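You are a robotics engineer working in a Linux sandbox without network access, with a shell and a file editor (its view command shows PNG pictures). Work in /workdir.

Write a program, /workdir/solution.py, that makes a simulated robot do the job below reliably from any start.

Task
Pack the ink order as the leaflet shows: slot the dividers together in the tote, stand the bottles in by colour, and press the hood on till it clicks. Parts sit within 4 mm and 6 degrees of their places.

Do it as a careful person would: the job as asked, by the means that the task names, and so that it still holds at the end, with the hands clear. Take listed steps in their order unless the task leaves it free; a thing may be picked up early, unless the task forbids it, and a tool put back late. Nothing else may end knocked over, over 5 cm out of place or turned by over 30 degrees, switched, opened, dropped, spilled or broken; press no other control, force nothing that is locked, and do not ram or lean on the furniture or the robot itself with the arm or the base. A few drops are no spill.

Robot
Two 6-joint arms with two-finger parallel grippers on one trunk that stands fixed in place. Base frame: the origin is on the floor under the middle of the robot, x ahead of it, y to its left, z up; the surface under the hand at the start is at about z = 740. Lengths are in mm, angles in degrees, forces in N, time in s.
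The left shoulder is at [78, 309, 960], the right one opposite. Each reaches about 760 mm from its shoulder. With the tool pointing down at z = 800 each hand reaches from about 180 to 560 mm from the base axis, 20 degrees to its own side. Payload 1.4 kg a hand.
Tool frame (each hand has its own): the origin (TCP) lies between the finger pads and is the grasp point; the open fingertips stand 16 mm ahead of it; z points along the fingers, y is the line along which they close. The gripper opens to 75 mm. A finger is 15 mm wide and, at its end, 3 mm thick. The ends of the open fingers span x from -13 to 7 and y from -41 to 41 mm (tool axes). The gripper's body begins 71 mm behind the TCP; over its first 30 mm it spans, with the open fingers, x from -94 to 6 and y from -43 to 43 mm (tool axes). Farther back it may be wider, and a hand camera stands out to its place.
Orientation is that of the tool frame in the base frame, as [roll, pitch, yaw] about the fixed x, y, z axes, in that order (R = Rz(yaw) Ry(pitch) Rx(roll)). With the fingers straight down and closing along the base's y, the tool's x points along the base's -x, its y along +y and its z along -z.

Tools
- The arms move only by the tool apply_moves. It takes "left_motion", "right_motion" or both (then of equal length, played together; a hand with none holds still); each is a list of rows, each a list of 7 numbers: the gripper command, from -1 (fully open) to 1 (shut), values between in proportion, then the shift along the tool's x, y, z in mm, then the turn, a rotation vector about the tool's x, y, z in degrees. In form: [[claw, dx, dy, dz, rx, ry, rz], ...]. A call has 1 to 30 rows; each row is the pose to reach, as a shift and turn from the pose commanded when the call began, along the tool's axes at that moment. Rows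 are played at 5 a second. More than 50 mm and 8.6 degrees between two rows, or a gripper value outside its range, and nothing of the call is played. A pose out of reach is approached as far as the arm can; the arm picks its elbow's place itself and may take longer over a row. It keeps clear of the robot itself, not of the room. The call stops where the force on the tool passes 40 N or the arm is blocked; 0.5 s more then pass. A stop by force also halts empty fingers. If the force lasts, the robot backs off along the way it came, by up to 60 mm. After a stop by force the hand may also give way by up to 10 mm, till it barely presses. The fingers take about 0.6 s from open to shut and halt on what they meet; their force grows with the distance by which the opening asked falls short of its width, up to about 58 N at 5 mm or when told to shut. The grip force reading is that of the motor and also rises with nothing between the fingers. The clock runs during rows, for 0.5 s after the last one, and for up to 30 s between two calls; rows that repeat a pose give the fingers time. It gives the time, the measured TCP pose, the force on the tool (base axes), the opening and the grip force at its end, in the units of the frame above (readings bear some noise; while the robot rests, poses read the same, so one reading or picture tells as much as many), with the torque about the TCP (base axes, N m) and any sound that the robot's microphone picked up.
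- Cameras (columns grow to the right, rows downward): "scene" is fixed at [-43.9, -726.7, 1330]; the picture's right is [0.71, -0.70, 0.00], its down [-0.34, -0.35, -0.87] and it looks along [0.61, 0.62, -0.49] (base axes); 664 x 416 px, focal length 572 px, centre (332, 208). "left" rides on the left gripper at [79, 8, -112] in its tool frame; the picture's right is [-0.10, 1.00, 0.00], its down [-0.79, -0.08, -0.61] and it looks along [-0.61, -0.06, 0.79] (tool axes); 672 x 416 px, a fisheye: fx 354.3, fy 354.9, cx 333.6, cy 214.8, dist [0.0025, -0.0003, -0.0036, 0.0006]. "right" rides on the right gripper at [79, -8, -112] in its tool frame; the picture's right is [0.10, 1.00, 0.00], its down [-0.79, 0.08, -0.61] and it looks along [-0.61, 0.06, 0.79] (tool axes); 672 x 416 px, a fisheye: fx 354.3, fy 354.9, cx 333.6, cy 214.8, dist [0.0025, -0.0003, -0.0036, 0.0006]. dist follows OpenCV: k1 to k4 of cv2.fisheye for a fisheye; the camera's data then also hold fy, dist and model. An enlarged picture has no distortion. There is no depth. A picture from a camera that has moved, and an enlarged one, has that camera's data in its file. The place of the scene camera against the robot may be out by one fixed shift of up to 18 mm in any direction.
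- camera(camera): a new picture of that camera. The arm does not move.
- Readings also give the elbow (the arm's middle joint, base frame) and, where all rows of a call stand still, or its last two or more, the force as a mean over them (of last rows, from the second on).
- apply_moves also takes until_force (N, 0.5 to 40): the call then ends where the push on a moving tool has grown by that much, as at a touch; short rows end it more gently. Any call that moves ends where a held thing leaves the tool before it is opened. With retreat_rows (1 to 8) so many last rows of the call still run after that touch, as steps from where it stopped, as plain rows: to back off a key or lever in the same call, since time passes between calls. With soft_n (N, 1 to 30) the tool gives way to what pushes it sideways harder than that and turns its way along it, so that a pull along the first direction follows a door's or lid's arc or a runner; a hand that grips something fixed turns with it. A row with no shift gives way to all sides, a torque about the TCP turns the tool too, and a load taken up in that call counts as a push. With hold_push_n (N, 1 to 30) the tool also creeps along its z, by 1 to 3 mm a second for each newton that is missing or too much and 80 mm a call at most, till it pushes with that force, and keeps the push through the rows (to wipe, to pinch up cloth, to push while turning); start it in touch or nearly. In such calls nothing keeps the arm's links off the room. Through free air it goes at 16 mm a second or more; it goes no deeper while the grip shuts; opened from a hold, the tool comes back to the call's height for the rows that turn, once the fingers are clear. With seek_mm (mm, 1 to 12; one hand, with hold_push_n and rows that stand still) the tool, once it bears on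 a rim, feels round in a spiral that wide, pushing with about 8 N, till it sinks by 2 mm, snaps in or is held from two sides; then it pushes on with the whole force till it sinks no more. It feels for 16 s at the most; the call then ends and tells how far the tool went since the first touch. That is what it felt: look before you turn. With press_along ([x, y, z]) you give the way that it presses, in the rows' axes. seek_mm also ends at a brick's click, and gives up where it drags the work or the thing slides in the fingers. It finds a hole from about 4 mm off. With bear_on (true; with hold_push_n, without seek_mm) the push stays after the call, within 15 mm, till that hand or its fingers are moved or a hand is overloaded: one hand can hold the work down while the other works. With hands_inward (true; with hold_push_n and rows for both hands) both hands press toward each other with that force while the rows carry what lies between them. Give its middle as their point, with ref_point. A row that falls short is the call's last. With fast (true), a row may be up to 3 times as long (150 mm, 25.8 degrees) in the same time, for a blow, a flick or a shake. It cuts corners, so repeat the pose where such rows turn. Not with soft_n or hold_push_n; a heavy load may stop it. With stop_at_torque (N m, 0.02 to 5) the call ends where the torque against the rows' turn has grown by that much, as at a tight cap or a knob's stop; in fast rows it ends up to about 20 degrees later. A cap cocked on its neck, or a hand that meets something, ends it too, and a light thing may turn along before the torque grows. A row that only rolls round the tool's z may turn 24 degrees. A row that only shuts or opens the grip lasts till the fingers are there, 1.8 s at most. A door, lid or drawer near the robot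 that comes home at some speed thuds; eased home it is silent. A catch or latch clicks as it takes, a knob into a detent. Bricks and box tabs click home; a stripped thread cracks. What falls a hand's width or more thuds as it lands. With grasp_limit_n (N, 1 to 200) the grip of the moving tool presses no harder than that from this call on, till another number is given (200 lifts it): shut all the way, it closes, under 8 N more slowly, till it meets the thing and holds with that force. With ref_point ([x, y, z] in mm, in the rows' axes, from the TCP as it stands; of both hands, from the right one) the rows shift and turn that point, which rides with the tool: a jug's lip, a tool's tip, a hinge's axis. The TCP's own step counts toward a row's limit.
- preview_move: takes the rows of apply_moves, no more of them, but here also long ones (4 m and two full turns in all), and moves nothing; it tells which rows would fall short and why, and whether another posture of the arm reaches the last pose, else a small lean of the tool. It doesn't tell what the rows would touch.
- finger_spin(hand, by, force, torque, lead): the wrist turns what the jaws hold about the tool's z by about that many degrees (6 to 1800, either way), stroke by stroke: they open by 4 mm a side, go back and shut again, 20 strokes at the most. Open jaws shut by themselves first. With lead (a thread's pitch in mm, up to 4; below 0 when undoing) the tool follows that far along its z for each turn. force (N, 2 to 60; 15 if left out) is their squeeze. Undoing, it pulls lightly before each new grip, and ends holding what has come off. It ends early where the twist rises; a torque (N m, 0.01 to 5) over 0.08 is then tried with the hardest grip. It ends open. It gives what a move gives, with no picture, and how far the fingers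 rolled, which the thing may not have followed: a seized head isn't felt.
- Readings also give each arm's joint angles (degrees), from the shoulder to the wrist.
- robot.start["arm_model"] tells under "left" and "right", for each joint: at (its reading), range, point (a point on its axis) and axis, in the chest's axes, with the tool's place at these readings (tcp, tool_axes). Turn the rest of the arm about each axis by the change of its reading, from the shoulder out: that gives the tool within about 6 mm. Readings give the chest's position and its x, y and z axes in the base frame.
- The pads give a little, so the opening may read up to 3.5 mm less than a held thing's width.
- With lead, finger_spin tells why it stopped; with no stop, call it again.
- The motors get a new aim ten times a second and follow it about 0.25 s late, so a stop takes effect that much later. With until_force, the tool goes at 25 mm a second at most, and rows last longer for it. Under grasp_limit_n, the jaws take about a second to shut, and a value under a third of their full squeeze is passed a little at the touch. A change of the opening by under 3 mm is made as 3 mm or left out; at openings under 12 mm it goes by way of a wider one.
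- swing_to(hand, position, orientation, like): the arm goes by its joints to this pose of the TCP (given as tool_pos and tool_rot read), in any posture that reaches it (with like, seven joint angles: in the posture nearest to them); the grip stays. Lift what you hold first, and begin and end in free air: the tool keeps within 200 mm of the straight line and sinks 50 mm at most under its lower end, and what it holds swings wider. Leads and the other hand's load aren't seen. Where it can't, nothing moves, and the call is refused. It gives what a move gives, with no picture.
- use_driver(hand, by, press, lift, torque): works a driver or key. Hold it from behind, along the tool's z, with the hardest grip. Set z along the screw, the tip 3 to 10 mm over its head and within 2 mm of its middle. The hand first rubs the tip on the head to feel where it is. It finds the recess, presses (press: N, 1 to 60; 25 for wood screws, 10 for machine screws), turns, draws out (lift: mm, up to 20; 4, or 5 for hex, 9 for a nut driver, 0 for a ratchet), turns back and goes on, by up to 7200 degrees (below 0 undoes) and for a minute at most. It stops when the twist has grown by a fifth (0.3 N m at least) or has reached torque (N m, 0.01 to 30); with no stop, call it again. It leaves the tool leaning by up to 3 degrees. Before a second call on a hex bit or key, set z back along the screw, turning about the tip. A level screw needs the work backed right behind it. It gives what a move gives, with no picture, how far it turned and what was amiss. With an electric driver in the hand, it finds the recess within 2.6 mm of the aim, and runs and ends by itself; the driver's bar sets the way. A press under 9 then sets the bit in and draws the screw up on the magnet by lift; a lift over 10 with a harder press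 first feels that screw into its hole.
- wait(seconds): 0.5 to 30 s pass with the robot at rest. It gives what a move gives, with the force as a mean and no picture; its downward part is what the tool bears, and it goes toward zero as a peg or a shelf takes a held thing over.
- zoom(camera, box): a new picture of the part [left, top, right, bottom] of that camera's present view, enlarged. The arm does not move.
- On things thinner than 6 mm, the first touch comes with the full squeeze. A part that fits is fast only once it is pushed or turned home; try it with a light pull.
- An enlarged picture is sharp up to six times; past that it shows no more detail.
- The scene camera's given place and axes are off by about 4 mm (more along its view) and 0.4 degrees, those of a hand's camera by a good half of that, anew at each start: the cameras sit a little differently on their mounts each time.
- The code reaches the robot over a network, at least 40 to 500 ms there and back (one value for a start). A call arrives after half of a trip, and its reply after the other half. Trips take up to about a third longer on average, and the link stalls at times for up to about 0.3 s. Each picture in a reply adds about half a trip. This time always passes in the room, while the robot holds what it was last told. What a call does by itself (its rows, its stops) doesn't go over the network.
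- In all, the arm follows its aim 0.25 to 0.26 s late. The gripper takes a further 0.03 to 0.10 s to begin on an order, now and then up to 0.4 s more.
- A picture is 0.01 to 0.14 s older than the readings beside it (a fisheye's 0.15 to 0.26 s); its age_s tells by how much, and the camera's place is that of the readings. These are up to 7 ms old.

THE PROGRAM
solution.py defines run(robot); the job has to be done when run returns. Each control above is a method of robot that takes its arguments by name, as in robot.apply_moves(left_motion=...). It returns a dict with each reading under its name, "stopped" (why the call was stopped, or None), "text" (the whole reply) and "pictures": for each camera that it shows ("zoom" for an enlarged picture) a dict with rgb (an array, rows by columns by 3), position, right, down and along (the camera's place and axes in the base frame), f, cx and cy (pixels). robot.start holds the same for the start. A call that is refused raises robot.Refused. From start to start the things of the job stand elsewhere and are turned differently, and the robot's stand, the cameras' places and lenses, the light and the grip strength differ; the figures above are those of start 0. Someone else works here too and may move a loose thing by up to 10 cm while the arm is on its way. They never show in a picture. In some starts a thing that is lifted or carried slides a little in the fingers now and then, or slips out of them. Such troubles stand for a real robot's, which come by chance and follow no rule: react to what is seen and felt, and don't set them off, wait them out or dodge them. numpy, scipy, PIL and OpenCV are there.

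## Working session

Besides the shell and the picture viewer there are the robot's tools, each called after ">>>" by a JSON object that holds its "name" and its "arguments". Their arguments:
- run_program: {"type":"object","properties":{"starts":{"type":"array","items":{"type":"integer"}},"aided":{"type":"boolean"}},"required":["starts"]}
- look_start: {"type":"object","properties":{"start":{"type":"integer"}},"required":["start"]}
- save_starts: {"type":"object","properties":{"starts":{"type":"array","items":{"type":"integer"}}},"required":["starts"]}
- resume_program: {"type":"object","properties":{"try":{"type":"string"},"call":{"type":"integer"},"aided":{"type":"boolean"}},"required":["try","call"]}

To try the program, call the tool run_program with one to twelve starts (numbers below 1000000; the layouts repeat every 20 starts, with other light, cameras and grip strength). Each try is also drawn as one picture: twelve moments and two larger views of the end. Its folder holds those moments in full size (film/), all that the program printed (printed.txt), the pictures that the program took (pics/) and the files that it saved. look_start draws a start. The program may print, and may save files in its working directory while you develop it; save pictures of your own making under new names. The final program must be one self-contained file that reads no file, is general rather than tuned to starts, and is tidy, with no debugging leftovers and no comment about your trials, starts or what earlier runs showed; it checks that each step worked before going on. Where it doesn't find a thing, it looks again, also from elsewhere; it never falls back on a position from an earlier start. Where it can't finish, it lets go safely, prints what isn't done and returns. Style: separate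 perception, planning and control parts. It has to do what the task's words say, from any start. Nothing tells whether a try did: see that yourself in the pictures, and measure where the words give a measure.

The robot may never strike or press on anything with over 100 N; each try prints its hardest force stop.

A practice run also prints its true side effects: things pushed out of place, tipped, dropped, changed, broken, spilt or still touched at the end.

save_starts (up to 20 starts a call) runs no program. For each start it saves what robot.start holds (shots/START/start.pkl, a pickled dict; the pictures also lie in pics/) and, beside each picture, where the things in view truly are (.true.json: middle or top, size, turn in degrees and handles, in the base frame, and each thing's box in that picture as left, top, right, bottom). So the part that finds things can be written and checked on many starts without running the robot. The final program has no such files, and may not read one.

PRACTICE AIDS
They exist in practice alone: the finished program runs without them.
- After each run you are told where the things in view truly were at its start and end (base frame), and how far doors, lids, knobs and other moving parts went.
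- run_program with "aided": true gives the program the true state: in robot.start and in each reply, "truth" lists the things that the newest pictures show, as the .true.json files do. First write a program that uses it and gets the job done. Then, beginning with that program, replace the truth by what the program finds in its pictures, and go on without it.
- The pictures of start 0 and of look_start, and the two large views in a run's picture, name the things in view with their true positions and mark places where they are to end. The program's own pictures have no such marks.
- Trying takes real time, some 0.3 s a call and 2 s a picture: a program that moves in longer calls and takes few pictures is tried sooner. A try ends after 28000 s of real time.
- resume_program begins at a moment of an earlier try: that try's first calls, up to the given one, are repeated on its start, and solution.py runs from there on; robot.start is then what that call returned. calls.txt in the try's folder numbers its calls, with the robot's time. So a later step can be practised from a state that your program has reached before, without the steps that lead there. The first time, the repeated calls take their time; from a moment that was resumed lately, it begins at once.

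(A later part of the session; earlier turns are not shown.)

```bash
cd /workdir; cat src/60_control.py
```

```text
# =============================================================================
# Control: one hand, on joints that are soft, stick and have play.
# =============================================================================

JOINT_SCATTER = np.array([0.12, 0.3, 0.5, 0.2, 0.12, 0.15])     # of the places where the joints stop
STIFFNESS = np.radians([80, 80, 80, 12, 12, 12]) * 1000         # in N mm a degree
SWIVEL_PLAY = 0.3
SHOULDER = np.eye(6)[1]
WIDE_VIEW = [70, 0, 600, 60]


class Slipped(Failure):
    def __init__(self, thing):
        super().__init__(f"the {thing.name} slipped out of the fingers")
        self.thing = thing


class Trail:
    """Learns how far each joint stops from its aim: a sag, and a dead band against its motion."""

    def __init__(self):
        self.state = np.c_[np.zeros(6), [0.25, 0.85, 0.45, 0.5, 0.42, 0.45]]
        self.doubt = np.array([np.diag([0.1, 0.1]) ** 2] * 6)

    def lead(self, directions):
        return self.state[:, 0] + directions * self.state[:, 1]

    def unsettle(self, by):
        self.doubt[:, 0, 0] += np.square(by)

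    def learn(self, lag, directions):
        self.unsettle(0.04)
        for joint in np.flatnonzero(directions):
            slope, doubt = np.array([1, directions[joint]]), self.doubt[joint]
            gain = doubt @ slope / (slope @ doubt @ slope + JOINT_SCATTER[joint] ** 2)
            self.state[joint] += gain * np.clip(lag[joint] - slope @ self.state[joint], -1, 1)
            doubt -= np.outer(gain, slope @ doubt)


class Hand:
    def __init__(self, robot, side, calibration):
        self.robot, self.side, self.calibration = robot, side, calibration
        self.linkage = calibration.linkages[side]
        self._take(robot.start)
        self.aim, self.aim_known = self.read, True
        self.mount = self.stated_mount = inverse(self.read) @ View(robot.start["pictures"][side]).camera
        self.trail = Trail()
        self.play = 0.0                 # where the first joint stands in its play
        self.stuck = np.zeros(6)        # the ways that joints failed to go at the last step
        self.claw, self.load, self.partner = -1.0, None, None
        self.heard = ""

    @property
    def frame(self):
        return self.tool_at(self.joints)

    @property
    def camera(self):
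        return self.frame @ self.mount

    def tool_at(self, joints):
        return self.calibration.tool(self.side, joints)

    def joints_for(self, tools):
        return self.calibration.joints(self.side, tools)

    def _take(self, reply):
        angles = Rotation.from_euler("xyz", reply[f"{self.side}_tool_rot"], degrees=True)
        self._set(pose(reply[f"{self.side}_tool_pos"], angles.as_matrix()))
        self.opening = float(reply[f"{self.side}_grip_width"])
        self.force = np.array(reply[f"{self.side}_wrist_force"], float)
        self.reply = reply

    def _set(self, read):
        self.read, self.joints = read, self.linkage.solve(read)[0]

    def _call(self, control, **arguments):
        try:
            reply = control(**arguments)
        except self.robot.Refused as refusal:
            raise Failure(f"the robot refused a call: {refusal}") from refusal
        self.heard += "".join(line for line in reply["text"].splitlines() if line.startswith("heard"))
        return reply

    def look(self, points=None):
        """A picture of the whole view below the fingers, or an enlarged one of some points."""
        box = WIDE_VIEW if points is None else self._box(points)
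        view = View(self._call(self.robot.zoom, camera=self.side, box=box)["pictures"]["zoom"])
        self._set(view.camera @ inverse(self.stated_mount))
        return view

    def _box(self, points):
        lens = View(self.robot.start["pictures"][self.side])
        seen = apply(inverse(self.camera), points)
        flat = seen[:, :2] / np.maximum(seen[:, 2:], 1)
        middle, half = (flat.min(0) + flat.max(0)) / 2, np.ptp(flat, axis=0).max() / 2 + 0.03
        left, right = lens.project([[middle[0] + s * half, middle[1], 1] for s in (-1, 1)])
        row = (left[1] + right[1]) / 2
        if half > 0.9 or row < 10 or left[0] < 0 or right[0] > lens.size[0]:
            return WIDE_VIEW
        return [int(left[0]), int(row) - 10, int(right[0]), int(row) + 10]

    def _play(self, aims):
        """Send the joints' aims, a row each.  Tells why the call stopped, if it did."""
        poses = [self.linkage.forward(aim)[0] for aim in aims]
        before, rows = self.joints, []
        for target in poses:
            start = rows[-1] if rows else self.aim
            change = offset(start, target)
            count = int(max(np.linalg.norm(change[:3]) / 45, np.linalg.norm(change[3:]) / 8)) + 1
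            rows += [nudge(start, change * (k + 1) / count) for k in range(count)]
        stopped = None
        while rows and not stopped:
            batch, rows = rows[:30], rows[30:]
            motion = [[self.claw, *map(float, offset(self.aim, row))] for row in batch]
            reply = self._call(self.robot.apply_moves, **{f"{self.side}_motion": motion})
            for hand in (self, self.partner):
                hand._take(reply)
            stopped = self.reply["stopped"]
            if stopped or "out of reach" in self.reply["text"]:
                self.aim, self.aim_known = self.read, False
            else:
                self.aim = batch[-1]
        swivel, self.stuck = self.joints[0] - before[0], np.zeros(6)
        self.play = np.clip(self.play + swivel, -SWIVEL_PLAY / 2, SWIVEL_PLAY / 2)
        for hand in (self, self.partner):
            hand.check_load()
        return stopped

    def check_load(self):
        if self.load is not None and self.opening < self.load.width / 3:
            lost, self.load = self.load, None
            lost.move_to(lost.frame)
            raise Slipped(lost)

    def _learn(self, directions):
        if self.aim_known:
            self.trail.learn(self.linkage.solve(self.aim)[0] - self.joints, directions)

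    def follow(self, path, touching=False):
        """Go through these joint angles, with each aim led by the joint's dead band."""
        aims, last, directions = [], self.joints, np.zeros(6)
        for joints in path:
            directions = np.clip(directions + (joints - last) / 0.15, -1, 1)
            aims.append(joints + self.trail.lead(directions))
            last = joints
        stopped = self._play(aims + aims[-1:])
        if not touching:
            self._learn(np.trunc(directions))
        return stopped

    def step(self, change, touching=False):
        """Turn some joints a little, and leave the others stuck where they are."""
        before, directions = self.joints, np.sign(change)
        lead, lag = self.trail.lead(directions), self.linkage.solve(self.aim)[0] - before
        start = before + np.where(self.stuck * directions > 0, directions * np.maximum(directions * lead, directions * lag), lead)
        start[0] += (directions[0] * SWIVEL_PLAY / 2 - self.play) * abs(directions[0])
        count = int(np.abs(change).max() / 0.8) + 1
        self._play([start + change * min(k, count) / count for k in range(1, count + 2)])
        moved = directions * (self.joints - before)
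        self.stuck = directions * (moved < 0.4 * np.abs(change))
        if not touching:
            self._learn(directions * (moved > 0.2))

    def creep(self, miss, touching=False):
        """Make miss(joints), a vector of errors in units of their tolerances, smaller.

        Every joint that moves adds some error, so only those move that are worth it.
        Tells whether any did.
        """
        now, slopes = miss(self.joints), slopes_of(lambda change: miss(self.joints + change), 6)
        scatter = np.sum(slopes ** 2, 0) * JOINT_SCATTER ** 2
        best = (np.inf, np.zeros(6))
        for chosen in itertools.product((0, 1), repeat=6):
            used = slopes * chosen
            change = -np.linalg.solve(used.T @ used + 0.01 * np.eye(6), used.T @ now)
            cost = np.sum((used @ change + now) ** 2) + scatter @ chosen + 0.01 * change @ change
            if cost < best[0] and self.linkage.room(self.joints + change) > -3:
                best = (cost, change)
        if best[1].any():
            self.step(best[1], touching)
        return best[1].any()

    def push(self, joints, force):
        """Bear down with the fingertips in a posture, by aiming each joint beyond it as far as that takes."""
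        torques = -force * slopes_of(lambda change: apply(self.tool_at(joints + change), FINGERTIP), 6)[2]
        bend = np.degrees(torques) / STIFFNESS
        start, end = self.linkage.solve(self.aim)[0], joints + bend + self.trail.lead(np.clip(bend, -1, 1))
        count = int(np.abs(end - start).max() / 0.8) + 1
        return self._play([start + (end - start) * min(k, count) / count for k in range(1, count + 4)])

    def lowered(self, joints, rider, height):
        """The joints after the shoulder alone has brought a frame that rides on the tool to a height."""
        here, there = ((self.tool_at(joints + angle * SHOULDER) @ rider)[2, 3] for angle in (0, 1))
        return joints + SHOULDER * (height - here) / (there - here)

    def set_opening(self, opening):
        self.claw = 1 - 2 * opening / FULL_OPENING
        self._play([self.linkage.solve(self.aim)[0]] * 2)

    def reset_aim(self):
        """After a stop the commanded pose is not known; in free air, command one outright."""
        if not self.aim_known:
            aim, angles = self.read, Rotation.from_matrix(self.read[:3, :3]).as_euler("xyz", degrees=True)
            try:
                self._take(self._call(
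                    self.robot.swing_to, hand=self.side, position=aim[:3, 3].tolist(), orientation=angles.tolist(),
                    like=list(map(float, self.reply[f"{self.side}_joint angles"]))))
            except Failure:
                return
            self.aim, self.aim_known = aim, not self.reply["stopped"]
```

```bash
cd /workdir; sed -n 1,290p src/70_job.py
```

```text
# =============================================================================
# Control: the job, step by step.
# =============================================================================

# Places for the left hand, as position, heading and lean; the right one takes their mirror images.
# These are relative to the tote's foot:
TOTE_VIEWS = [([-65, 115, 240], -20, 20), ([-120, 60, 250], -15, 25), ([-70, 190, 250], -45, 30)]
RACK_VIEWS = [([-55, 260, 240], 0, 20), ([-110, 330, 250], -10, 20), ([-100, 200, 250], 20, 25)]
WATCH = {LONG: ([-160, 130, 200], -35, 45), SHORT: ([-70, 225, 235], -60, 50)}
HOOD_WATCH = [([-160, 130, 250], -35, 45), ([-70, 225, 250], -60, 50)]
# and these are in the base frame:
PARKED = ([370, 340, 990], 0, 10)
ASIDE = ([330, 480, 1000], 20, 10)
HOOD_VIEWS = [([480, 450, 980], 15, 20), ([380, 430, 1000], 10, 12), ([440, 300, 1000], 0, 18),
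              ([400, 520, 1000], 30, 15)]
BOTTLE_VIEWS = [([410, 340, 1000], 0, 14), ([520, 340, 985], 0, 22), ([440, 450, 1000], -25, 20),
                ([440, 200, 1000], 15, 20), ([310, 320, 1000], 0, 5), ([400, 450, 1000], 30, 15),
                ([340, 120, 1000], -25, 10)]
HOVER = 6.0             # the height over a gate from which a thing is aimed
CLEAR = TABLE + 125     # the height over which nothing stands
ATTEMPTS = 8


class Job:
    def __init__(self, robot):
        calibration = Calibration({side: Linkage(robot.start, side) for side in ("left", "right")})
        self.hands = self.left, self.right = [Hand(robot, side, calibration) for side in ("left", "right")]
        self.left.partner, self.right.partner = self.right, self.left
        self.scene = Scene(calibration, {"left": self.left, "right": self.right})
        self.tote = self.scene.tote
        self.retrying = False       # whether the present step has failed before
        self.plan = None            # the transfer that it last took in hand

    # ---- moving about ----

    def travel(self, hand, tool, pivot=(0, 0, 0)):
        hand.reset_aim()
        joints, _ = within_reach(hand, tool, apply(tool, pivot))
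        if joints is None:
            raise Failure(f"the {hand.side} hand cannot reach there")
        if np.abs(joints - hand.joints).max() > 2 and hand.follow(free_path(self.scene, hand, joints)):
            raise Failure(f"the {hand.side} hand met something on its way")

    def stand(self, hand, place, origin=(0, 0, 0)):
        (x, y, z), heading, lean = place
        side = 1 if hand is self.left else -1
        self.travel(hand, pose(np.add(origin, [x, side * y, z]), tool_rotation(side * heading, lean)))

    def stand_by_tote(self, hand, place):
        self.stand(hand, place, self.tote.frame[:3, 3])

    def rise(self, hand, height, pivot=(0, 0, 0)):
        if hand.follow(straight_path(hand, shifted(hand.frame, height * UP), pivot=pivot)):
            raise Failure(f"the {hand.side} hand was held back")

    def get_clear(self, hand):
        """Lift a hand, with what it holds, over everything."""
        points = apply(hand.frame, np.vstack(hand_probes(hand.opening)))
        if hand.load:
            points = np.vstack([points, apply(hand.load.frame, hand.load.hull.corners)])
        if points[:, 2].min() < CLEAR:
            self.rise(hand, CLEAR + 10 - points[:, 2].min())

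    def steer(self, hand, locate, goal, tolerances, rounds):
        """Creep until the tool is at goal(), which locate() brings up to date.  Tells whether it is."""
        for attempt in range(rounds + 1):
            locate()

            def miss(joints):
                return offset(goal(), hand.tool_at(joints)) / tolerances

            if np.abs(miss(hand.joints)).max() <= 1:
                return True
            if attempt == rounds or not hand.creep(miss):
                return False

    # ---- gripping ----

    def poise(self, plan, distance):
        plan.thing.move_to(plan.source, plan.thing.holder)
        plan.hand.claw = 1 - 2 * plan.opening / FULL_OPENING
        self.travel(plan.hand, plan.poised(distance))

    def grasp(self, plan):
        hand, thing = plan.hand, plan.thing
        hand.set_opening(0)
        if not max(thing.width - 3.5, 1) < hand.opening < thing.width + 1.5:
            hand.set_opening(plan.opening)
            raise Failure(f"the fingers did not close on the {thing.name}")
        thing.move_to(thing.frame, hand)
        hand.load, self.plan = thing, plan
        hand.trail.unsettle(0.25)

    def release(self, hand, opening, holder):
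        hand.load.move_to(hand.load.frame, holder)
        hand.load = None
        hand.set_opening(opening)
        hand.trail.unsettle(0.25)

    def set_down(self, hand, goal):
        """Set the load down on the table."""
        load = hand.load
        tool = goal @ inverse(load.place)
        self.travel(hand, shifted(tool, 30 * UP), load.place[:3, 3])
        self.see_held(hand)
        tool = goal @ inverse(load.place)
        hand.follow(straight_path(hand, shifted(tool, 20 * UP), shifted(tool, -5 * UP), step=3.0), touching=True)
        self.release(hand, load.width + 14, None)
        load.move_to(shifted(load.frame, (goal[2, 3] - load.frame[2, 3]) * UP))
        self.get_clear(hand)

    def let_go(self):
        """Set down what the hands hold."""
        for hand in self.hands:
            if hand.load:
                self.stand(hand.partner, PARKED)
                self.set_down(hand, plan_set_down(self.scene, hand))

    # ---- putting things in their places ----

    def height_over(self, thing, gate):
        return apply(thing.frame, gate.key)[2] - apply(self.tote.frame @ gate.goal, gate.key)[2]

    def enter(self, hand, locate, gate):
        """Lower the load through a gate.  Tells whether it went in.

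        Only the shoulder moves on the way in, so the place where the load will cross the
        gate's level is known beforehand; the other joints set that place while it hovers.
        """
        load, patience, pushes = hand.load, 0, 0
        for _ in range(24):
            rider, target = load.place @ pose(gate.key), self.tote.frame @ gate.goal @ pose(gate.key)
            level, height = target[2, 3], self.height_over(load, gate)

            def miss(joints):
                errors = offset(target, hand.tool_at(hand.lowered(joints, rider, level)) @ rider)
                errors[2] = (hand.tool_at(joints) @ rider)[2, 3] - level - HOVER
                return errors / gate.tolerances

            def lower(to):
                hand.step(hand.lowered(hand.joints, rider, level + to) - hand.joints, touching=height < 2 or to < 0)

            aligned = np.abs(np.delete(miss(hand.joints), 2)).max() <= 1 + 0.1 * patience
            if height < gate.passed:
                return True
            if height < 2 and (pushes >= 2 or not pushes and not aligned):
                lower(HOVER + 2)
                patience, pushes = 0, 0
            elif (height < 2 or aligned and height < 3 * HOVER or patience >= 6
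                  or not hand.creep(miss, touching=gate.passed > 0)):
                lower(gate.aim)
                pushes += 1
            else:
                patience, pushes = patience + 1, 0
            locate()
        return False

    def feel_through(self, hand, locate, gate):
        """Lead the load along a gate's way; the soft wrist lets it slide along what it meets."""
        tools = [self.tote.frame @ frame @ inverse(hand.load.place) for frame in gate.way]
        hand.follow(straight_path(hand, *tools, step=2.5), touching=True)
        locate()
        return self.height_over(hand.load, gate) < gate.passed

    def hover(self, hand, gate, height):
        """Carry the load to some height over a gate."""
        self.travel(hand, shifted(self.tote.frame @ gate.goal, height * UP) @ inverse(hand.load.place),
                    apply(hand.load.place, gate.key))

    def insert(self, hand, locate, gates):
        """Pass the load through its gates, beginning anew where one is missed."""
        for _ in range(4):
            locate()
            if all((self.feel_through if gate.way else self.enter)(hand, locate, gate) for gate in gates):
                return
            start = shifted(self.tote.frame @ gates[0].goal, 2 * HOVER * UP)
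            hand.follow(straight_path(hand, start @ inverse(hand.load.place)), touching=True)
        raise Failure(f"the {hand.load.name} did not go in")

    def sink(self, hand, goal, level_at, end_at):
        """Take the load down in line with a pose, from one height over it to another."""
        frame = self.tote.frame @ goal
        level_at = min(level_at, hand.load.frame[2, 3] - frame[2, 3])
        tools = [shifted(frame, height * UP) @ inverse(hand.load.place) for height in (level_at, end_at)]
        hand.follow(straight_path(hand, *tools, step=4.0), touching=True)

    def seated(self, frame, seat):
        errors = offset(self.tote.frame @ seat, frame)
        return np.abs(errors[:2]).max() < 4 and errors[2] < 2 and np.abs(errors[3:5]).max() < 3.5

    def bear_down(self, posts, most):
        """Press with the fingertips of (hand, pose) pairs, by turns and up to a force each.  Tells of a click."""
        for hand, tool in posts:
            hand.follow(straight_path(hand, shifted(tool, -4 * UP), step=3.0), touching=True)
            hand.heard = ""
        clicked = False
        for force, (hand, tool) in itertools.product(np.arange(6, most + 1, 4), posts):
            sunk = (apply(hand.frame, FINGERTIP) - apply(tool, FINGERTIP)) * UP
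            stopped = hand.push(hand.joints_for(shifted(tool, sunk))[0], force)
            clicked = "snap" in hand.heard or "click" in hand.heard
            if clicked or stopped:
                break
        for hand, _ in posts:
            hand.push(hand.joints, 0)
        for hand, _ in posts:
            self.rise(hand, 45)
        return clicked

    # ---- finding things ----

    def look_for(self, name, hand, find, places, origin=(0, 0, 0)):
        for place in places:
            self.stand(hand, place, origin)
            if find(hand, hand.look()):
                return
        raise Failure(f"the {name} was not found")

    def survey(self):
        """Find the tote with each hand's camera, and then the other things."""
        def find_tote(hand, view):
            self.scene.fix_on_fingers(hand, view)
            return self.scene.fix_on_tote(hand, view, 0.48)

        self.look_for("tote", self.right, find_tote, TOTE_VIEWS, self.tote.frame[:3, 3])
        self.survey_bottles()
        self.stand_by_tote(self.right, WATCH[LONG])
        self.scene.fix_on_tote(self.right, self.right.look())
        self.look_for("tote", self.left, find_tote, TOTE_VIEWS, self.tote.frame[:3, 3])
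        self.look_for("rack", self.left, self.scene.find_rack, RACK_VIEWS, self.tote.frame[:3, 3])
        self.look_for("hood", self.left, self.scene.find_hood, HOOD_VIEWS)

    def survey_bottles(self):
        """Look over the table until as many bottles of each colour are known as there are cells."""
        for place in BOTTLE_VIEWS:
            self.stand(self.right, place)
            view = self.right.look()
            self.scene.fix_on_tote(self.right, view)
            self.scene.find_bottles(self.right, view, toppled=self.retrying)
            if all(len(self.scene.bottles([colour])) == len(cells) for colour, cells in CELLS.items()):
                return

    def inspect_cells(self):
        self.stand(self.left, PARKED)
        self.look_for("tote", self.right, lambda hand, view: self.scene.fix_on_tote(hand, view)
                      and not self.scene.find_packed(hand, view), TOTE_VIEWS, self.tote.frame[:3, 3])

    def watch(self, watcher, thing, guesses=None):
        """Measure a thing against the tote, both in one picture."""
        points = np.vstack([apply(t.frame, t.body.corners) for t in (self.tote, thing)])
        for own in ([3, 3, 3, 1.5, 1.5, 1.5], [8, 8, 8, 5, 5, 3]):
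            view = watcher.look(points)
            if self.scene.fix_on_tote(watcher, view, 0.3) and self.scene.measure(
                    watcher, view, thing, own, 0.25, guesses, 0 if guesses else 4):
                return thing.frame
        raise Failure(f"the {thing.name} could not be seen at the tote")

    def see_held(self, hand):
        """Measure the tote, and a held bottle, in the hand's own picture."""
        view = hand.look()
        self.scene.fix_on_tote(hand, view)
        if hand.load.colour in BOTTLES:
            self.scene.measure(hand, view, hand.load, [1.5, 1.5, 1.5, 1, 1, 0.1], 0.3)

    # ---- dividers ----

    def take_divider(self, plan):
        hand, scene = plan.hand, self.scene

        def locate():
            if not scene.measure(hand, hand.look(), plan.thing.holder or plan.thing, [2, 2, 1, 0.3, 0.3, 1]):
                raise Failure(f"the {plan.thing.name} is not where it was")

        self.poise(plan, 55)
        self.steer(hand, locate, partial(plan.poised, 34), [4, 2, 4, 2, 2, 2], 3)
        self.steer(hand, locate, partial(plan.poised, 0), [2.5, 1.5, 2.5, 1.2, 1.5, 1.2], 3)
        self.grasp(plan)
        self.rise(hand, 35)

    def set_divider(self, plan, seat, length):
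        hand, watcher, divider = plan.hand, plan.hand.partner, plan.thing
        _, _, height, roll, _, _ = offset(self.tote.frame @ seat, plan.goal)
        gates, locate = divider_gates(seat, length, roll), partial(self.watch, watcher, divider)
        self.hover(hand, gates[0], 3 * HOVER)
        self.see_held(hand)
        self.stand_by_tote(watcher, WATCH[length])
        self.insert(hand, locate, gates)
        goal = shifted(seat, height * UP)
        for overshoot in (3, 7, 12) if height < 40 else ():
```

```bash
cd /workdir; sed -n 290,560p src/70_job.py; cat dev/trace.py dev/drop.py
```

```text
        for overshoot in (3, 7, 12) if height < 40 else ():
            self.sink(hand, goal, TOTE_RIM - TOTE_FLOOR - 20 - height, -overshoot)
            if self.seated(locate(), goal):
                break
        if abs(roll) > 5:
            self.right_up(hand, seat)
        else:
            self.release(hand, DIVIDER_OPENING, self.tote)
        self.rise(hand, max(45 - height, 30))

    def right_up(self, hand, seat):
        """Let a leaning divider go, and push it upright with the finger that it leans on."""
        across = (self.tote.frame @ seat)[:3, 1]
        gap = across @ ((self.tote.frame @ seat)[:3, 3] - hand.frame[:3, 3])
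        self.release(hand, 12, self.tote)
        beyond = shifted(hand.frame, (gap + 4.5 * np.sign(gap)) * across)
        hand.follow(straight_path(hand, beyond, step=2.0), touching=True)

    def settle(self, divider, watcher, seat, length):
        """See that a divider stands on the tote's floor; push it down if it does not."""
        for _ in range(4):
            self.stand_by_tote(watcher, WATCH[length])
            guesses = [shifted(self.tote.frame @ seat, height * UP) for height in range(0, 50, 9)]
            if self.seated(self.watch(watcher, divider, guesses + [divider.frame]), seat):
                divider.place = seat
                return
            raised = np.sign(divider.frame[2, 0]) * (abs(divider.frame[2, 0]) > 0.03)
            along = 68 * raised or (20 if length == LONG else 0)
            hand, tool = plan_press(self.scene, self.hands, apply(divider.frame, [along, 0, DIVIDER_HEIGHT]))
            self.stand(hand.partner, PARKED)
            hand.claw = 1.0
            self.travel(hand, shifted(tool, 25 * UP))
            self.steer(hand, lambda: self.scene.fix_on_tote(hand, hand.look()), lambda: shifted(tool, 6 * UP),
                       [1.5, 1.5, 3, 3, 3, 3], 4)
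            self.bear_down([(hand, tool)], 10)
            self.stand(watcher.partner, PARKED)
        raise Failure(f"the {divider.name} does not stand on the tote's floor")

    def trace_divider(self, divider, seat, length):
        """A divider that has slipped is in its guides in the tote, or back in the rack."""
        self.stand(self.left, PARKED)
        self.stand_by_tote(self.right, WATCH[length])
        view = self.right.look()
        self.scene.fix_on_tote(self.right, view)
        guesses = [shifted(self.tote.frame @ seat, height * UP) for height in range(0, 50, 9)]
        if self.scene.measure(self.right, view, divider, [3, 3, 4, 3, 3, 2], 0.45, guesses, 0):
            divider.move_to(divider.frame, self.tote)
            self.scene.add(divider)
        else:
            divider.move_to(self.plan.source, self.scene.rack)

    def fetch_divider(self, seat, length):
        scene = self.scene
        if self.retrying:
            self.stand(self.right, PARKED)
            self.look_for("rack", self.left, scene.find_rack, RACK_VIEWS, self.tote.frame[:3, 3])
        waiting = [d for d in scene.dividers if d.holder is scene.rack and d.body is DIVIDERS[length]]
        plan = plan_divider(scene, waiting, seat, length)
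        if plan.hand is None:
            raise Failure("no way was found to put a divider in")
        if plan.hand is self.right:
            self.stand(self.left, ASIDE)
        else:
            self.stand_by_tote(self.right, WATCH[length])
        self.take_divider(plan)

    def pack_divider(self, seat, length):
        if self.plan and self.plan.thing.holder is None:
            self.trace_divider(self.plan.thing, seat, length)
        if not self.plan or self.plan.thing.holder is self.scene.rack:
            self.fetch_divider(seat, length)
        plan = self.plan
        if (self.tote.frame @ seat)[:3, 0] @ plan.goal[:3, 0] < 0:
            seat = seat @ upright([0, 0, 0], 180)
        if plan.hand.load:
            self.set_divider(plan, seat, length)
        self.settle(plan.thing, plan.hand.partner, seat, length)

    # ---- bottles ----

    def take_bottle(self, plan):
        hand, bottle, scene = plan.hand, plan.thing, self.scene

        def locate():
            view = hand.look()
            if bottle.holder is self.tote:
                scene.fix_on_tote(hand, view)
            elif scene.measure(hand, view, bottle, [1, 4, 4, 3, 0.3, 0.1] if is_lying(bottle.frame)
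                               else [3, 3, 1, 0.3, 0.3, 0.1], 0.35):
                plan.keep_turn(CAP_CENTRE)
            else:
                raise Failure(f"the {bottle.name} is not where it was")

        self.poise(plan, 45)
        self.steer(hand, locate, partial(plan.poised, 40), [9, 9, 12, 4, 4, 4], 2)
        hand.follow(straight_path(hand, plan.poised(28), plan.poised(0)))
        self.steer(hand, locate, partial(plan.poised, 0), [3, 2.5, 2.5, 2, 2.5, 4], 3)
        self.grasp(plan)
        self.rise(hand, BOTTLE_HEIGHT + 15, bottle.place[:3, 3])

    def set_bottle(self, plan):
        hand, bottle, locate = plan.hand, plan.thing, partial(self.see_held, plan.hand)
        seat = inverse(self.tote.frame) @ plan.goal
        seat = upright(min(CELLS[bottle.colour], key=lambda cell: np.linalg.norm(cell - seat[:3, 3])), yaw_of(seat))
        self.hover(hand, mouth_gate(seat), 42)
        self.insert(hand, locate, [mouth_gate(seat)])
        seat = upright(seat[:3, 3], yaw_of(inverse(self.tote.frame) @ bottle.frame))
        self.sink(hand, seat, 55, HOVER + 2)
        self.insert(hand, locate, [floor_gate(seat)])
        self.release(hand, BOTTLE_OPENING - 4, self.tote)
        bottle.place = seat
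        self.rise(hand, 45)

    def next_bottle_move(self, colour):
        """A bottle that is wrong in the tote comes first, then one that stands, then one that lies."""
        scene = self.scene
        waiting = [bottle for bottle in scene.bottles([colour]) if not scene.is_packed(bottle)]
        standing = [bottle for bottle in waiting if not is_lying(bottle.frame)]
        standing = [bottle for bottle in standing if bottle.holder is self.tote][:1] or standing
        cells = [cell for cell in CELLS[colour] if scene.bottle_in(cell) in (None, *standing)]
        plans = itertools.chain((plan_bottle(scene, standing, cells) for _ in standing[:1]),
                                (plan_raising(scene, bottle) for bottle in waiting if is_lying(bottle.frame)),
                                (plan_clearing(scene, bottle) for bottle in waiting))
        plan = next((plan for plan in plans if plan.hand), None)
        if plan is None:
            raise Failure(f"no way was found to put a {COLOUR_NAMES[colour]} bottle in" if waiting
                          else f"a {COLOUR_NAMES[colour]} bottle was not found")
        return plan

    def pack_bottles(self, colour):
        def complete():
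            return sum(map(self.scene.is_packed, self.scene.bottles([colour]))) == len(CELLS[colour])

        if self.retrying:
            self.let_go()
            self.inspect_cells()
        self.stand(self.left, PARKED)
        self.survey_bottles()
        for _ in range(14):
            if complete():
                self.inspect_cells()
                if complete():
                    return
            plan = self.next_bottle_move(colour)
            self.stand(plan.hand.partner, PARKED)
            self.take_bottle(plan)
            if np.all(np.abs(apply(inverse(self.tote.frame), plan.goal[:3, 3])[:2]) < TOTE_INSIDE):
                self.set_bottle(plan)
            else:
                self.set_down(plan.hand, plan.goal)
        raise Failure(f"the {COLOUR_NAMES[colour]} bottles are not all in their cells")

    # ---- hood ----

    def take_hood(self, plan):
        hand, hood = plan.hand, plan.thing

        def locate():
            if not self.scene.measure(hand, hand.look(), hood, [3, 3, 1, 0.3, 0.3, 1], 0.25, body=HANDLE):
                raise Failure("the hood is not where it was")
            plan.keep_turn(np.subtract(HANDLE_CENTRE, [HANDLE_SIZE[0], 0, 0]))

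        self.poise(plan, 60)
        self.steer(hand, locate, partial(plan.poised, 52), [8, 5, 8, 3, 3, 3], 2)
        hand.follow(straight_path(hand, plan.poised(30), plan.poised(2)))
        self.steer(hand, lambda: None, partial(plan.poised, 0), [2, 3, 3, 2, 2, 2], 3)
        self.grasp(plan)
        self.rise(hand, max(CLEAR - 15 - hood.frame[2, 3], 40))

    def fetch_hood(self):
        self.stand(self.right, PARKED)
        if self.scene.hood.holder is None:
            self.look_for("hood", self.left, self.scene.find_hood, HOOD_VIEWS)
        plan = plan_hood(self.scene)
        if plan.hand is None:
            raise Failure("no way was found to put the hood on")
        self.stand(plan.hand.partner, PARKED)
        self.take_hood(plan)

    def set_hood(self, plan):
        hand, watcher, hood = plan.hand, plan.hand.partner, plan.thing
        seat = inverse(self.tote.frame) @ plan.goal

        def room(gates):
            frames = np.array([gates[0].goal, *gates[1].way])
            return hand.joints_for(self.tote.frame @ frames @ inverse(hood.place))[1].min()

        gates = max((hood_gates(seat, corner) for corner in itertools.product((-1, 1), repeat=2)), key=room)
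        self.hover(hand, gates[0], 65)
        for place in HOOD_WATCH:
            self.stand_by_tote(watcher, place)
            self.watch(watcher, hood)
        self.hover(hand, gates[0], 3 * HOVER)
        self.insert(hand, partial(self.watch, watcher, hood), gates)
        self.release(hand, HOOD_OPENING, self.tote)
        self.rise(hand, 45)

    def hood_sits(self):
        """Whether the hood rests level on the tote's flange, by the mean of two views."""
        hood, errors = self.scene.hood, []
        self.stand(self.left, PARKED)
        for place in HOOD_WATCH[::-1]:
            self.stand_by_tote(self.right, place)
            errors.append(offset(self.tote.frame, self.watch(self.right, hood))[:3] - HOOD_SEAT[:3, 3])
        return np.abs(np.mean(errors, 0)).max() < 4 and angle_between(hood.frame[:3, 2], UP) < 3.5

    def press_hood(self):
        """Both hands press on the hood's top, one at each end."""
        self.stand(self.right, PARKED)
        posts = []
        for hand, y in ((self.left, 78), (self.right, -78)):
            point = apply(self.tote.frame, [0, y, TOTE_FLANGE + HOOD_SIZE[2]])
            posts.append(plan_press(self.scene, [hand], point, [(hand_body(0), tool) for _, tool in posts]))
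            hand.claw = 1.0
            self.travel(hand, shifted(posts[-1][1], 30 * UP))
        if not self.bear_down(posts, 22):
            raise Failure("the hood did not click")

    def close_tote(self):
        hood = self.scene.hood
        if hood.holder is None or hood.holder is self.tote and not self.hood_sits():
            self.fetch_hood()
        if hood.holder in self.hands:
            self.set_hood(self.plan)
            if not self.hood_sits():
                raise Failure("the hood does not sit on the tote")
        self.press_hood()

    # ---- the whole ----

    def steps(self):
        return [("finding the things", self.survey),
                *[(f"divider {number}", partial(self.pack_divider, *seat))
                  for number, seat in enumerate(DIVIDER_SEATS, 1)],
                *[(f"the {name} bottles", partial(self.pack_bottles, colour)) for colour, name in COLOUR_NAMES.items()],
                ("the hood", self.close_tote)]

    def persist(self, name, step):
        """Do a step; where it fails, lift the hands clear and take it up again.  Tells whether it was done."""
        self.plan = None
        for attempt in range(ATTEMPTS):
            self.retrying = attempt > 0
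            try:
                for hand in self.hands if self.retrying else ():
                    self.get_clear(hand)
                step()
                return True
            except Failure as failure:
                print(f"Setback with {name}: {failure}.")
                if isinstance(failure, Slipped):
                    self.scene.forget(failure.thing)
        return False

    def withdraw(self):
        for hand in self.hands:
            self.get_clear(hand)
        self.let_go()
        for hand in self.hands:
            self.stand(hand, PARKED)


def run(robot):
    job = Job(robot)
    steps = job.steps()
    while steps and job.persist(*steps[0]):
        steps.pop(0)
    job.persist("withdrawing", job.withdraw)
    print("Not done: " + ", ".join(name for name, _ in steps) + "." if steps else "The order is packed.")


# ---------------- development layer ----------------
import time as _time, traceback as _tb, pickle as _pk
np.set_printoptions(precision=1, suppress=True, linewidth=200)
_S = dict(view=None, n=0, pic=0, t=0, truth=None, calls=0)
_LOG = open("log.txt", "w")
def _p(*a):
    print(*a, file=_LOG, flush=True)
def _f(v, d=1):
    return "[" + " ".join(f"{x:.{d}f}" for x in np.ravel(v)) + "]"
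def _pz(T):
    return _f(np.r_[T[:3, 3], turn_of(T)])
def _overlay(view, placed, tag):
    im = view.rgb[:, :, ::-1]
    if _S.get("oview") is not view:
        _S["oview"], _S["oim"] = view, np.clip(255 * (im / np.percentile(im, 98)) ** 0.8, 0, 255).astype(np.uint8).copy()
        cv2.putText(_S["oim"], str(_S["pic"]), (3, 18), 0, .6, (0, 255, 255), 1, cv2.LINE_AA)
    im = _S["oim"]
    e = EdgeSet(view, placed, 0, 1.5, 4.0); sup = e.support(placed[0][1])
    for p, q in zip(e.pixels, sup):
        cv2.circle(im, tuple(int(round(x)) for x in p * 8), 9, (0, 255, 0) if q > .25 else (0, 0, 255), -1, cv2.LINE_AA, 3)
    cv2.imwrite(f"o{_S['pic']:03d}.jpg", im, [cv2.IMWRITE_JPEG_QUALITY, 88])
def _wrap(owner, name):
    def deco(fn):
        old = owner[name] if isinstance(owner, dict) else getattr(owner, name)
        new = lambda *a, **k: fn(old, *a, **k)
        if isinstance(owner, dict): owner[name] = new
        else: setattr(owner, name, new)
    return deco
_EV = []
_NAMES = {id(HOOD): "hood", id(HANDLE): "handle", **{id(b): "div" for b in DIVIDERS.values()}, **{id(b): "bottle" for b in BOTTLES.values()}}
@_wrap(globals(), "find_body")
def _(old, view, body, expected, spread, others=(), *a, **k):
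    t = _time.process_time(); fit = old(view, body, expected, spread, others, *a, **k)
    _p(f"      fit {_NAMES.get(id(body), 'tote' if body.radius > 150 else 'rack')} s{fit.support:.2f} n{fit.points} d{_f(offset(expected, fit.frame))} {_time.process_time() - t:.1f}s")
    _overlay(view, [(body, fit.frame), *others], "")
    return fit
@_wrap(Hand, "look")
def _(old, self, *a, **k):
    view = old(self, *a, **k); _S["pic"] += 1; _S["calls"] += 1
    _EV.append(("look", self.side, _S["t"], self.joints))
    _p(f"    look {self.side} pic{_S['pic']} f{view.focal[0]:.0f}")
    return view
@_wrap(Hand, "_take")
def _(old, self, reply):
    old(self, reply); _S["t"] = reply.get("t", 0); _S["calls"] += reply is not _S.get('last'); _S['last'] = reply
@_wrap(Hand, "_play")
def _(old, self, aims, **k):
    before = self.joints; stopped = old(self, aims, **k)
    _EV.append(("play", self.side, _S["t"], before, np.array(aims), self.joints, self.reply[self.side + "_joint angles"], self.force, stopped, self.load and self.load.name))
    snd = [l for l in self.reply["text"].split("\n") if any(w in l.lower() for w in ("sound", "heard", "reach", "click", "thud"))]
    _p(f"    play {self.side} c{_S['calls']} t{_S['t']:.0f} n{len(aims)} dq{_f(self.joints - before, 2)} lag{_f(aims[-1] - self.joints, 2)} b{self.joints[2] - self.linkage.zero[2]:.0f} z{self.frame[2, 3] - TABLE:.1f} F{_f(self.force, 0)} w{self.opening:.1f}", stopped or "", *snd)
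    return stopped
@_wrap(Hand, "step")
def _(old, self, change, *a, **k):
    before = self.joints; r = old(self, change, *a, **k)
    _EV.append(("step", self.side, change, self.joints - before, a, k, self.joints[2] - self.linkage.zero[2], self.load and self.load.name))
    _p(f"   step want{_f(change, 2)} got{_f(self.joints - before, 2)}")
    return r
@_wrap(Job, "enter")
def _(old, self, hand, locate, gate):
    def show():
        t = self.tote.frame @ gate.goal @ pose(gate.key); rider = hand.load.place @ pose(gate.key)
        e = offset(t, hand.tool_at(hand.lowered(hand.joints, rider, t[2, 3])) @ rider); e[2] = (hand.frame @ rider)[2, 3] - t[2, 3]
        _p(f"  gate{_f(gate.key, 0)} land{_f(e)}")
    def loc():
        r = locate(); show(); return r
    show(); r = old(self, hand, loc, gate); _p("  enter", r)
    return r
@_wrap(Job, "feel_through")
def _(old, self, hand, locate, gate):
    r = old(self, hand, locate, gate); _p("  feel", r, _f(offset(self.tote.frame @ gate.goal @ pose(gate.key), hand.load.frame @ pose(gate.key)))); return r
@_wrap(Job, "seated")
def _(old, self, frame, seat):
    r = old(self, frame, seat); _p("  seated", r, _f(offset(self.tote.frame @ seat, frame))); return r
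@_wrap(Hand, "push")
def _(old, self, joints, force):
    r = old(self, joints, force); _p(f"  push {force} tip{_f(apply(inverse(self.calibration.tote()) @ self.frame, FINGERTIP))} F{_f(self.force)} dq{_f(self.joints - joints)}"); return r
@_wrap(Job, "watch")
def _(old, self, watcher, thing, *a, **k):
    r = old(self, watcher, thing, *a, **k)
    if thing is self.scene.hood: _p("  hood", _f(offset(self.tote.frame @ HOOD_SEAT, thing.frame)), "in hand", _pz(thing.place))
    return r
@_wrap(Job, "steer")
def _(old, self, hand, locate, goal, *a, **k):
    r = old(self, hand, locate, goal, *a, **k)
    _p(f"  steer {r} left{_f(offset(hand.frame, goal()))}")
    return r
def _plan(r):
    return f"{r.thing.name} {r.hand.side} g{r.grip[0, 3]:.0f} lean{angle_between(r.grip[:3, 2], -UP):.0f} cost{r.cost:.0f} from{_f(r.source[:2, 3], 0)} to{_f(r.goal[:3, 3], 0)} tilt{angle_between(r.goal[:3, 2], UP):.0f}" if r.hand else "none"
@_wrap(globals(), "plan_divider")
def _(old, *a, **k):
    r = old(*a, **k); _p(" plan", _plan(r)); return r
@_wrap(globals(), "plan_bottle")
def _(old, *a, **k):
    r = old(*a, **k); _p(" plan", _plan(r)); return r
for _n in ("plan_raising", "plan_clearing", "plan_hood"):
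    @_wrap(globals(), _n)
    def _(old, *a, **k):
        r = old(*a, **k); _p(" plan", old.__name__, _plan(r)); return r
@_wrap(Scene, "find_packed")
def _(old, self, *a, **k):
    r = old(self, *a, **k); _p("  packed", *[b.name[:3] + _f(b.place[:3, 3] - min(CELLS[b.colour], key=lambda c: np.linalg.norm(c - b.place[:3, 3]))) for b in self.bottles() if b.holder is self.tote]); return r
_print = print
def print(*a, **k):
    if "file" not in k: _p("!!", *a, f"call {_S['calls']} t {_S['t']:.0f}")
    _print(*a, **k)
@_wrap(Scene, "find_bottles")
def _(old, self, *a, **k):
    r = old(self, *a, **k); _p("  bottles", *[b.name[:3] + "~" * int(is_lying(b.frame)) + _f(b.middle[:2], 0) for b in self.bottles() if b.holder is None], len(self.bottles())); return r
def _step(name):
    @_wrap(Job, name)
    def _(old, self, *a, **k):
        a0 = a; a = [x.thing if isinstance(x, Transfer) else x for x in a]
        _p(f"== {name}", *[getattr(x, "name", x) for x in a if isinstance(x, (int, str, Thing))], f"call {_S['calls']} t {_S['t']:.0f}")
        r = old(self, *a0, **k)
        for x in a:
            if isinstance(x, Thing): _p(f"== {name} done: {x.name} in tote frame", _pz(inverse(self.tote.frame) @ x.frame), "base", _f(x.frame[:3, 3]))
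        return r
for _n in ("survey", "take_divider", "set_divider", "take_bottle", "set_bottle", "set_down", "bear_down", "press_hood", "inspect_cells", "survey_bottles", "let_go", "right_up", "take_hood", "set_hood"):
    _step(_n)
_run = run
def run(robot):
    try:
        _run(robot)
    except Exception:
        _p(_tb.format_exc()); print(_tb.format_exc()[-600:])
    _pk.dump(_EV, open("ev.pkl", "wb"))
    print("calls", _S["calls"], "t", _S["t"], "cpu", round(_time.process_time()))
_SNAP = {}
def _snap(sc):
    c = sc.calibration
    def kind(h): return None if h is None else "tote" if h is sc.tote else "rack" if h is sc.rack else h.side
    return dict(state=c.state.copy(), doubt=c.doubt.copy(), last=dict(c.last),
        hands={k: dict(read=h.read, joints=h.joints, mount=h.mount, opening=h.opening) for k, h in sc.hands.items()},
        things=[(t.name, t.colour, t.place, kind(t.holder), sc.dividers.index(t) if t in sc.dividers else None) for t in sc.things if t is not sc.tote])
@_wrap(Scene, "__init__")
def _(old, self, *a):
    old(self, *a); _S["scene"] = self
@_wrap(Hand, "look")
def _(old, self, *a, **k):
    v = old(self, *a, **k); _SNAP[_S["pic"]] = (self.side, _snap(_S["scene"])); return v
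_run2 = run
def run(robot):
    _run2(robot)
    _pk.dump((_SNAP, {k: v for k, v in robot.start.items() if k != "pictures"}, {k: {a: (b[:1, :1] * 0 + np.zeros_like(b) if a == "rgb" else b) for a, b in v.items()} for k, v in robot.start["pictures"].items()}), open("snap.pkl", "wb"))

# ---- dev: topple bottles by dropping them, then stand them up again ----
def _truth(job):
    r = job.right.robot.camera(camera="scene"); return r.get("truth") or []
def _run(robot):
    job = Job(robot); sc = job.scene; rng = np.random.default_rng(int(abs(robot.start["left_tool_pos"][0] * 977)) % 100000)
    job.persist("survey", job.survey); job.stand(job.left, PARKED)
    for k in range(3):
        def drop():
            job.let_go()
            cands = [b for b in sc.bottles() if b.holder is None and not is_lying(b.frame)]
            b = cands[rng.integers(len(cands))]
            p = plan_bottle(sc, [b], CELLS[BLACK][:2]); job.stand(p.hand.partner, PARKED); job.take_bottle(p); h = p.hand
            goal = turned_about(shifted(h.frame, [*rng.uniform(-25, 25, 2), rng.uniform(-30, 0)]), h.frame[:3, 3], [*rng.normal(0, 9, 2), 0])
            h.follow(straight_path(h, goal)); job.release(h, 60, None); sc.forget(b); robot.wait(seconds=2); job.get_clear(h)
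            _p("!! dropped", b.name, _f(b.frame[:3, 3], 0))
        if not job.persist("drop", drop): break
        def stand_up():
            job.let_go(); job.retrying = True; job.stand(job.left, PARKED); job.survey_bottles()
            for _ in range(8):
                down = [b for b in sc.bottles() if is_lying(b.frame)]
                if not down:
                    if len(sc.bottles()) != 12: raise Failure(f"{len(sc.bottles())} bottles")
                    return
                plans = itertools.chain((plan_raising(sc, b) for b in down), (plan_clearing(sc, b) for b in down))
                p = next((p for p in plans if p.hand), None)
                if p is None: raise Failure("no plan")
                job.stand(p.hand.partner, PARKED); job.take_bottle(p); job.set_down(p.hand, p.goal)
                if p.thing in down: job.stand(job.left, PARKED); job.survey_bottles()
            raise Failure("too many")
        ok = job.persist("stand up", stand_up); print("round", k, ok)
        if not ok: break
    job.persist("withdraw", job.withdraw)
```

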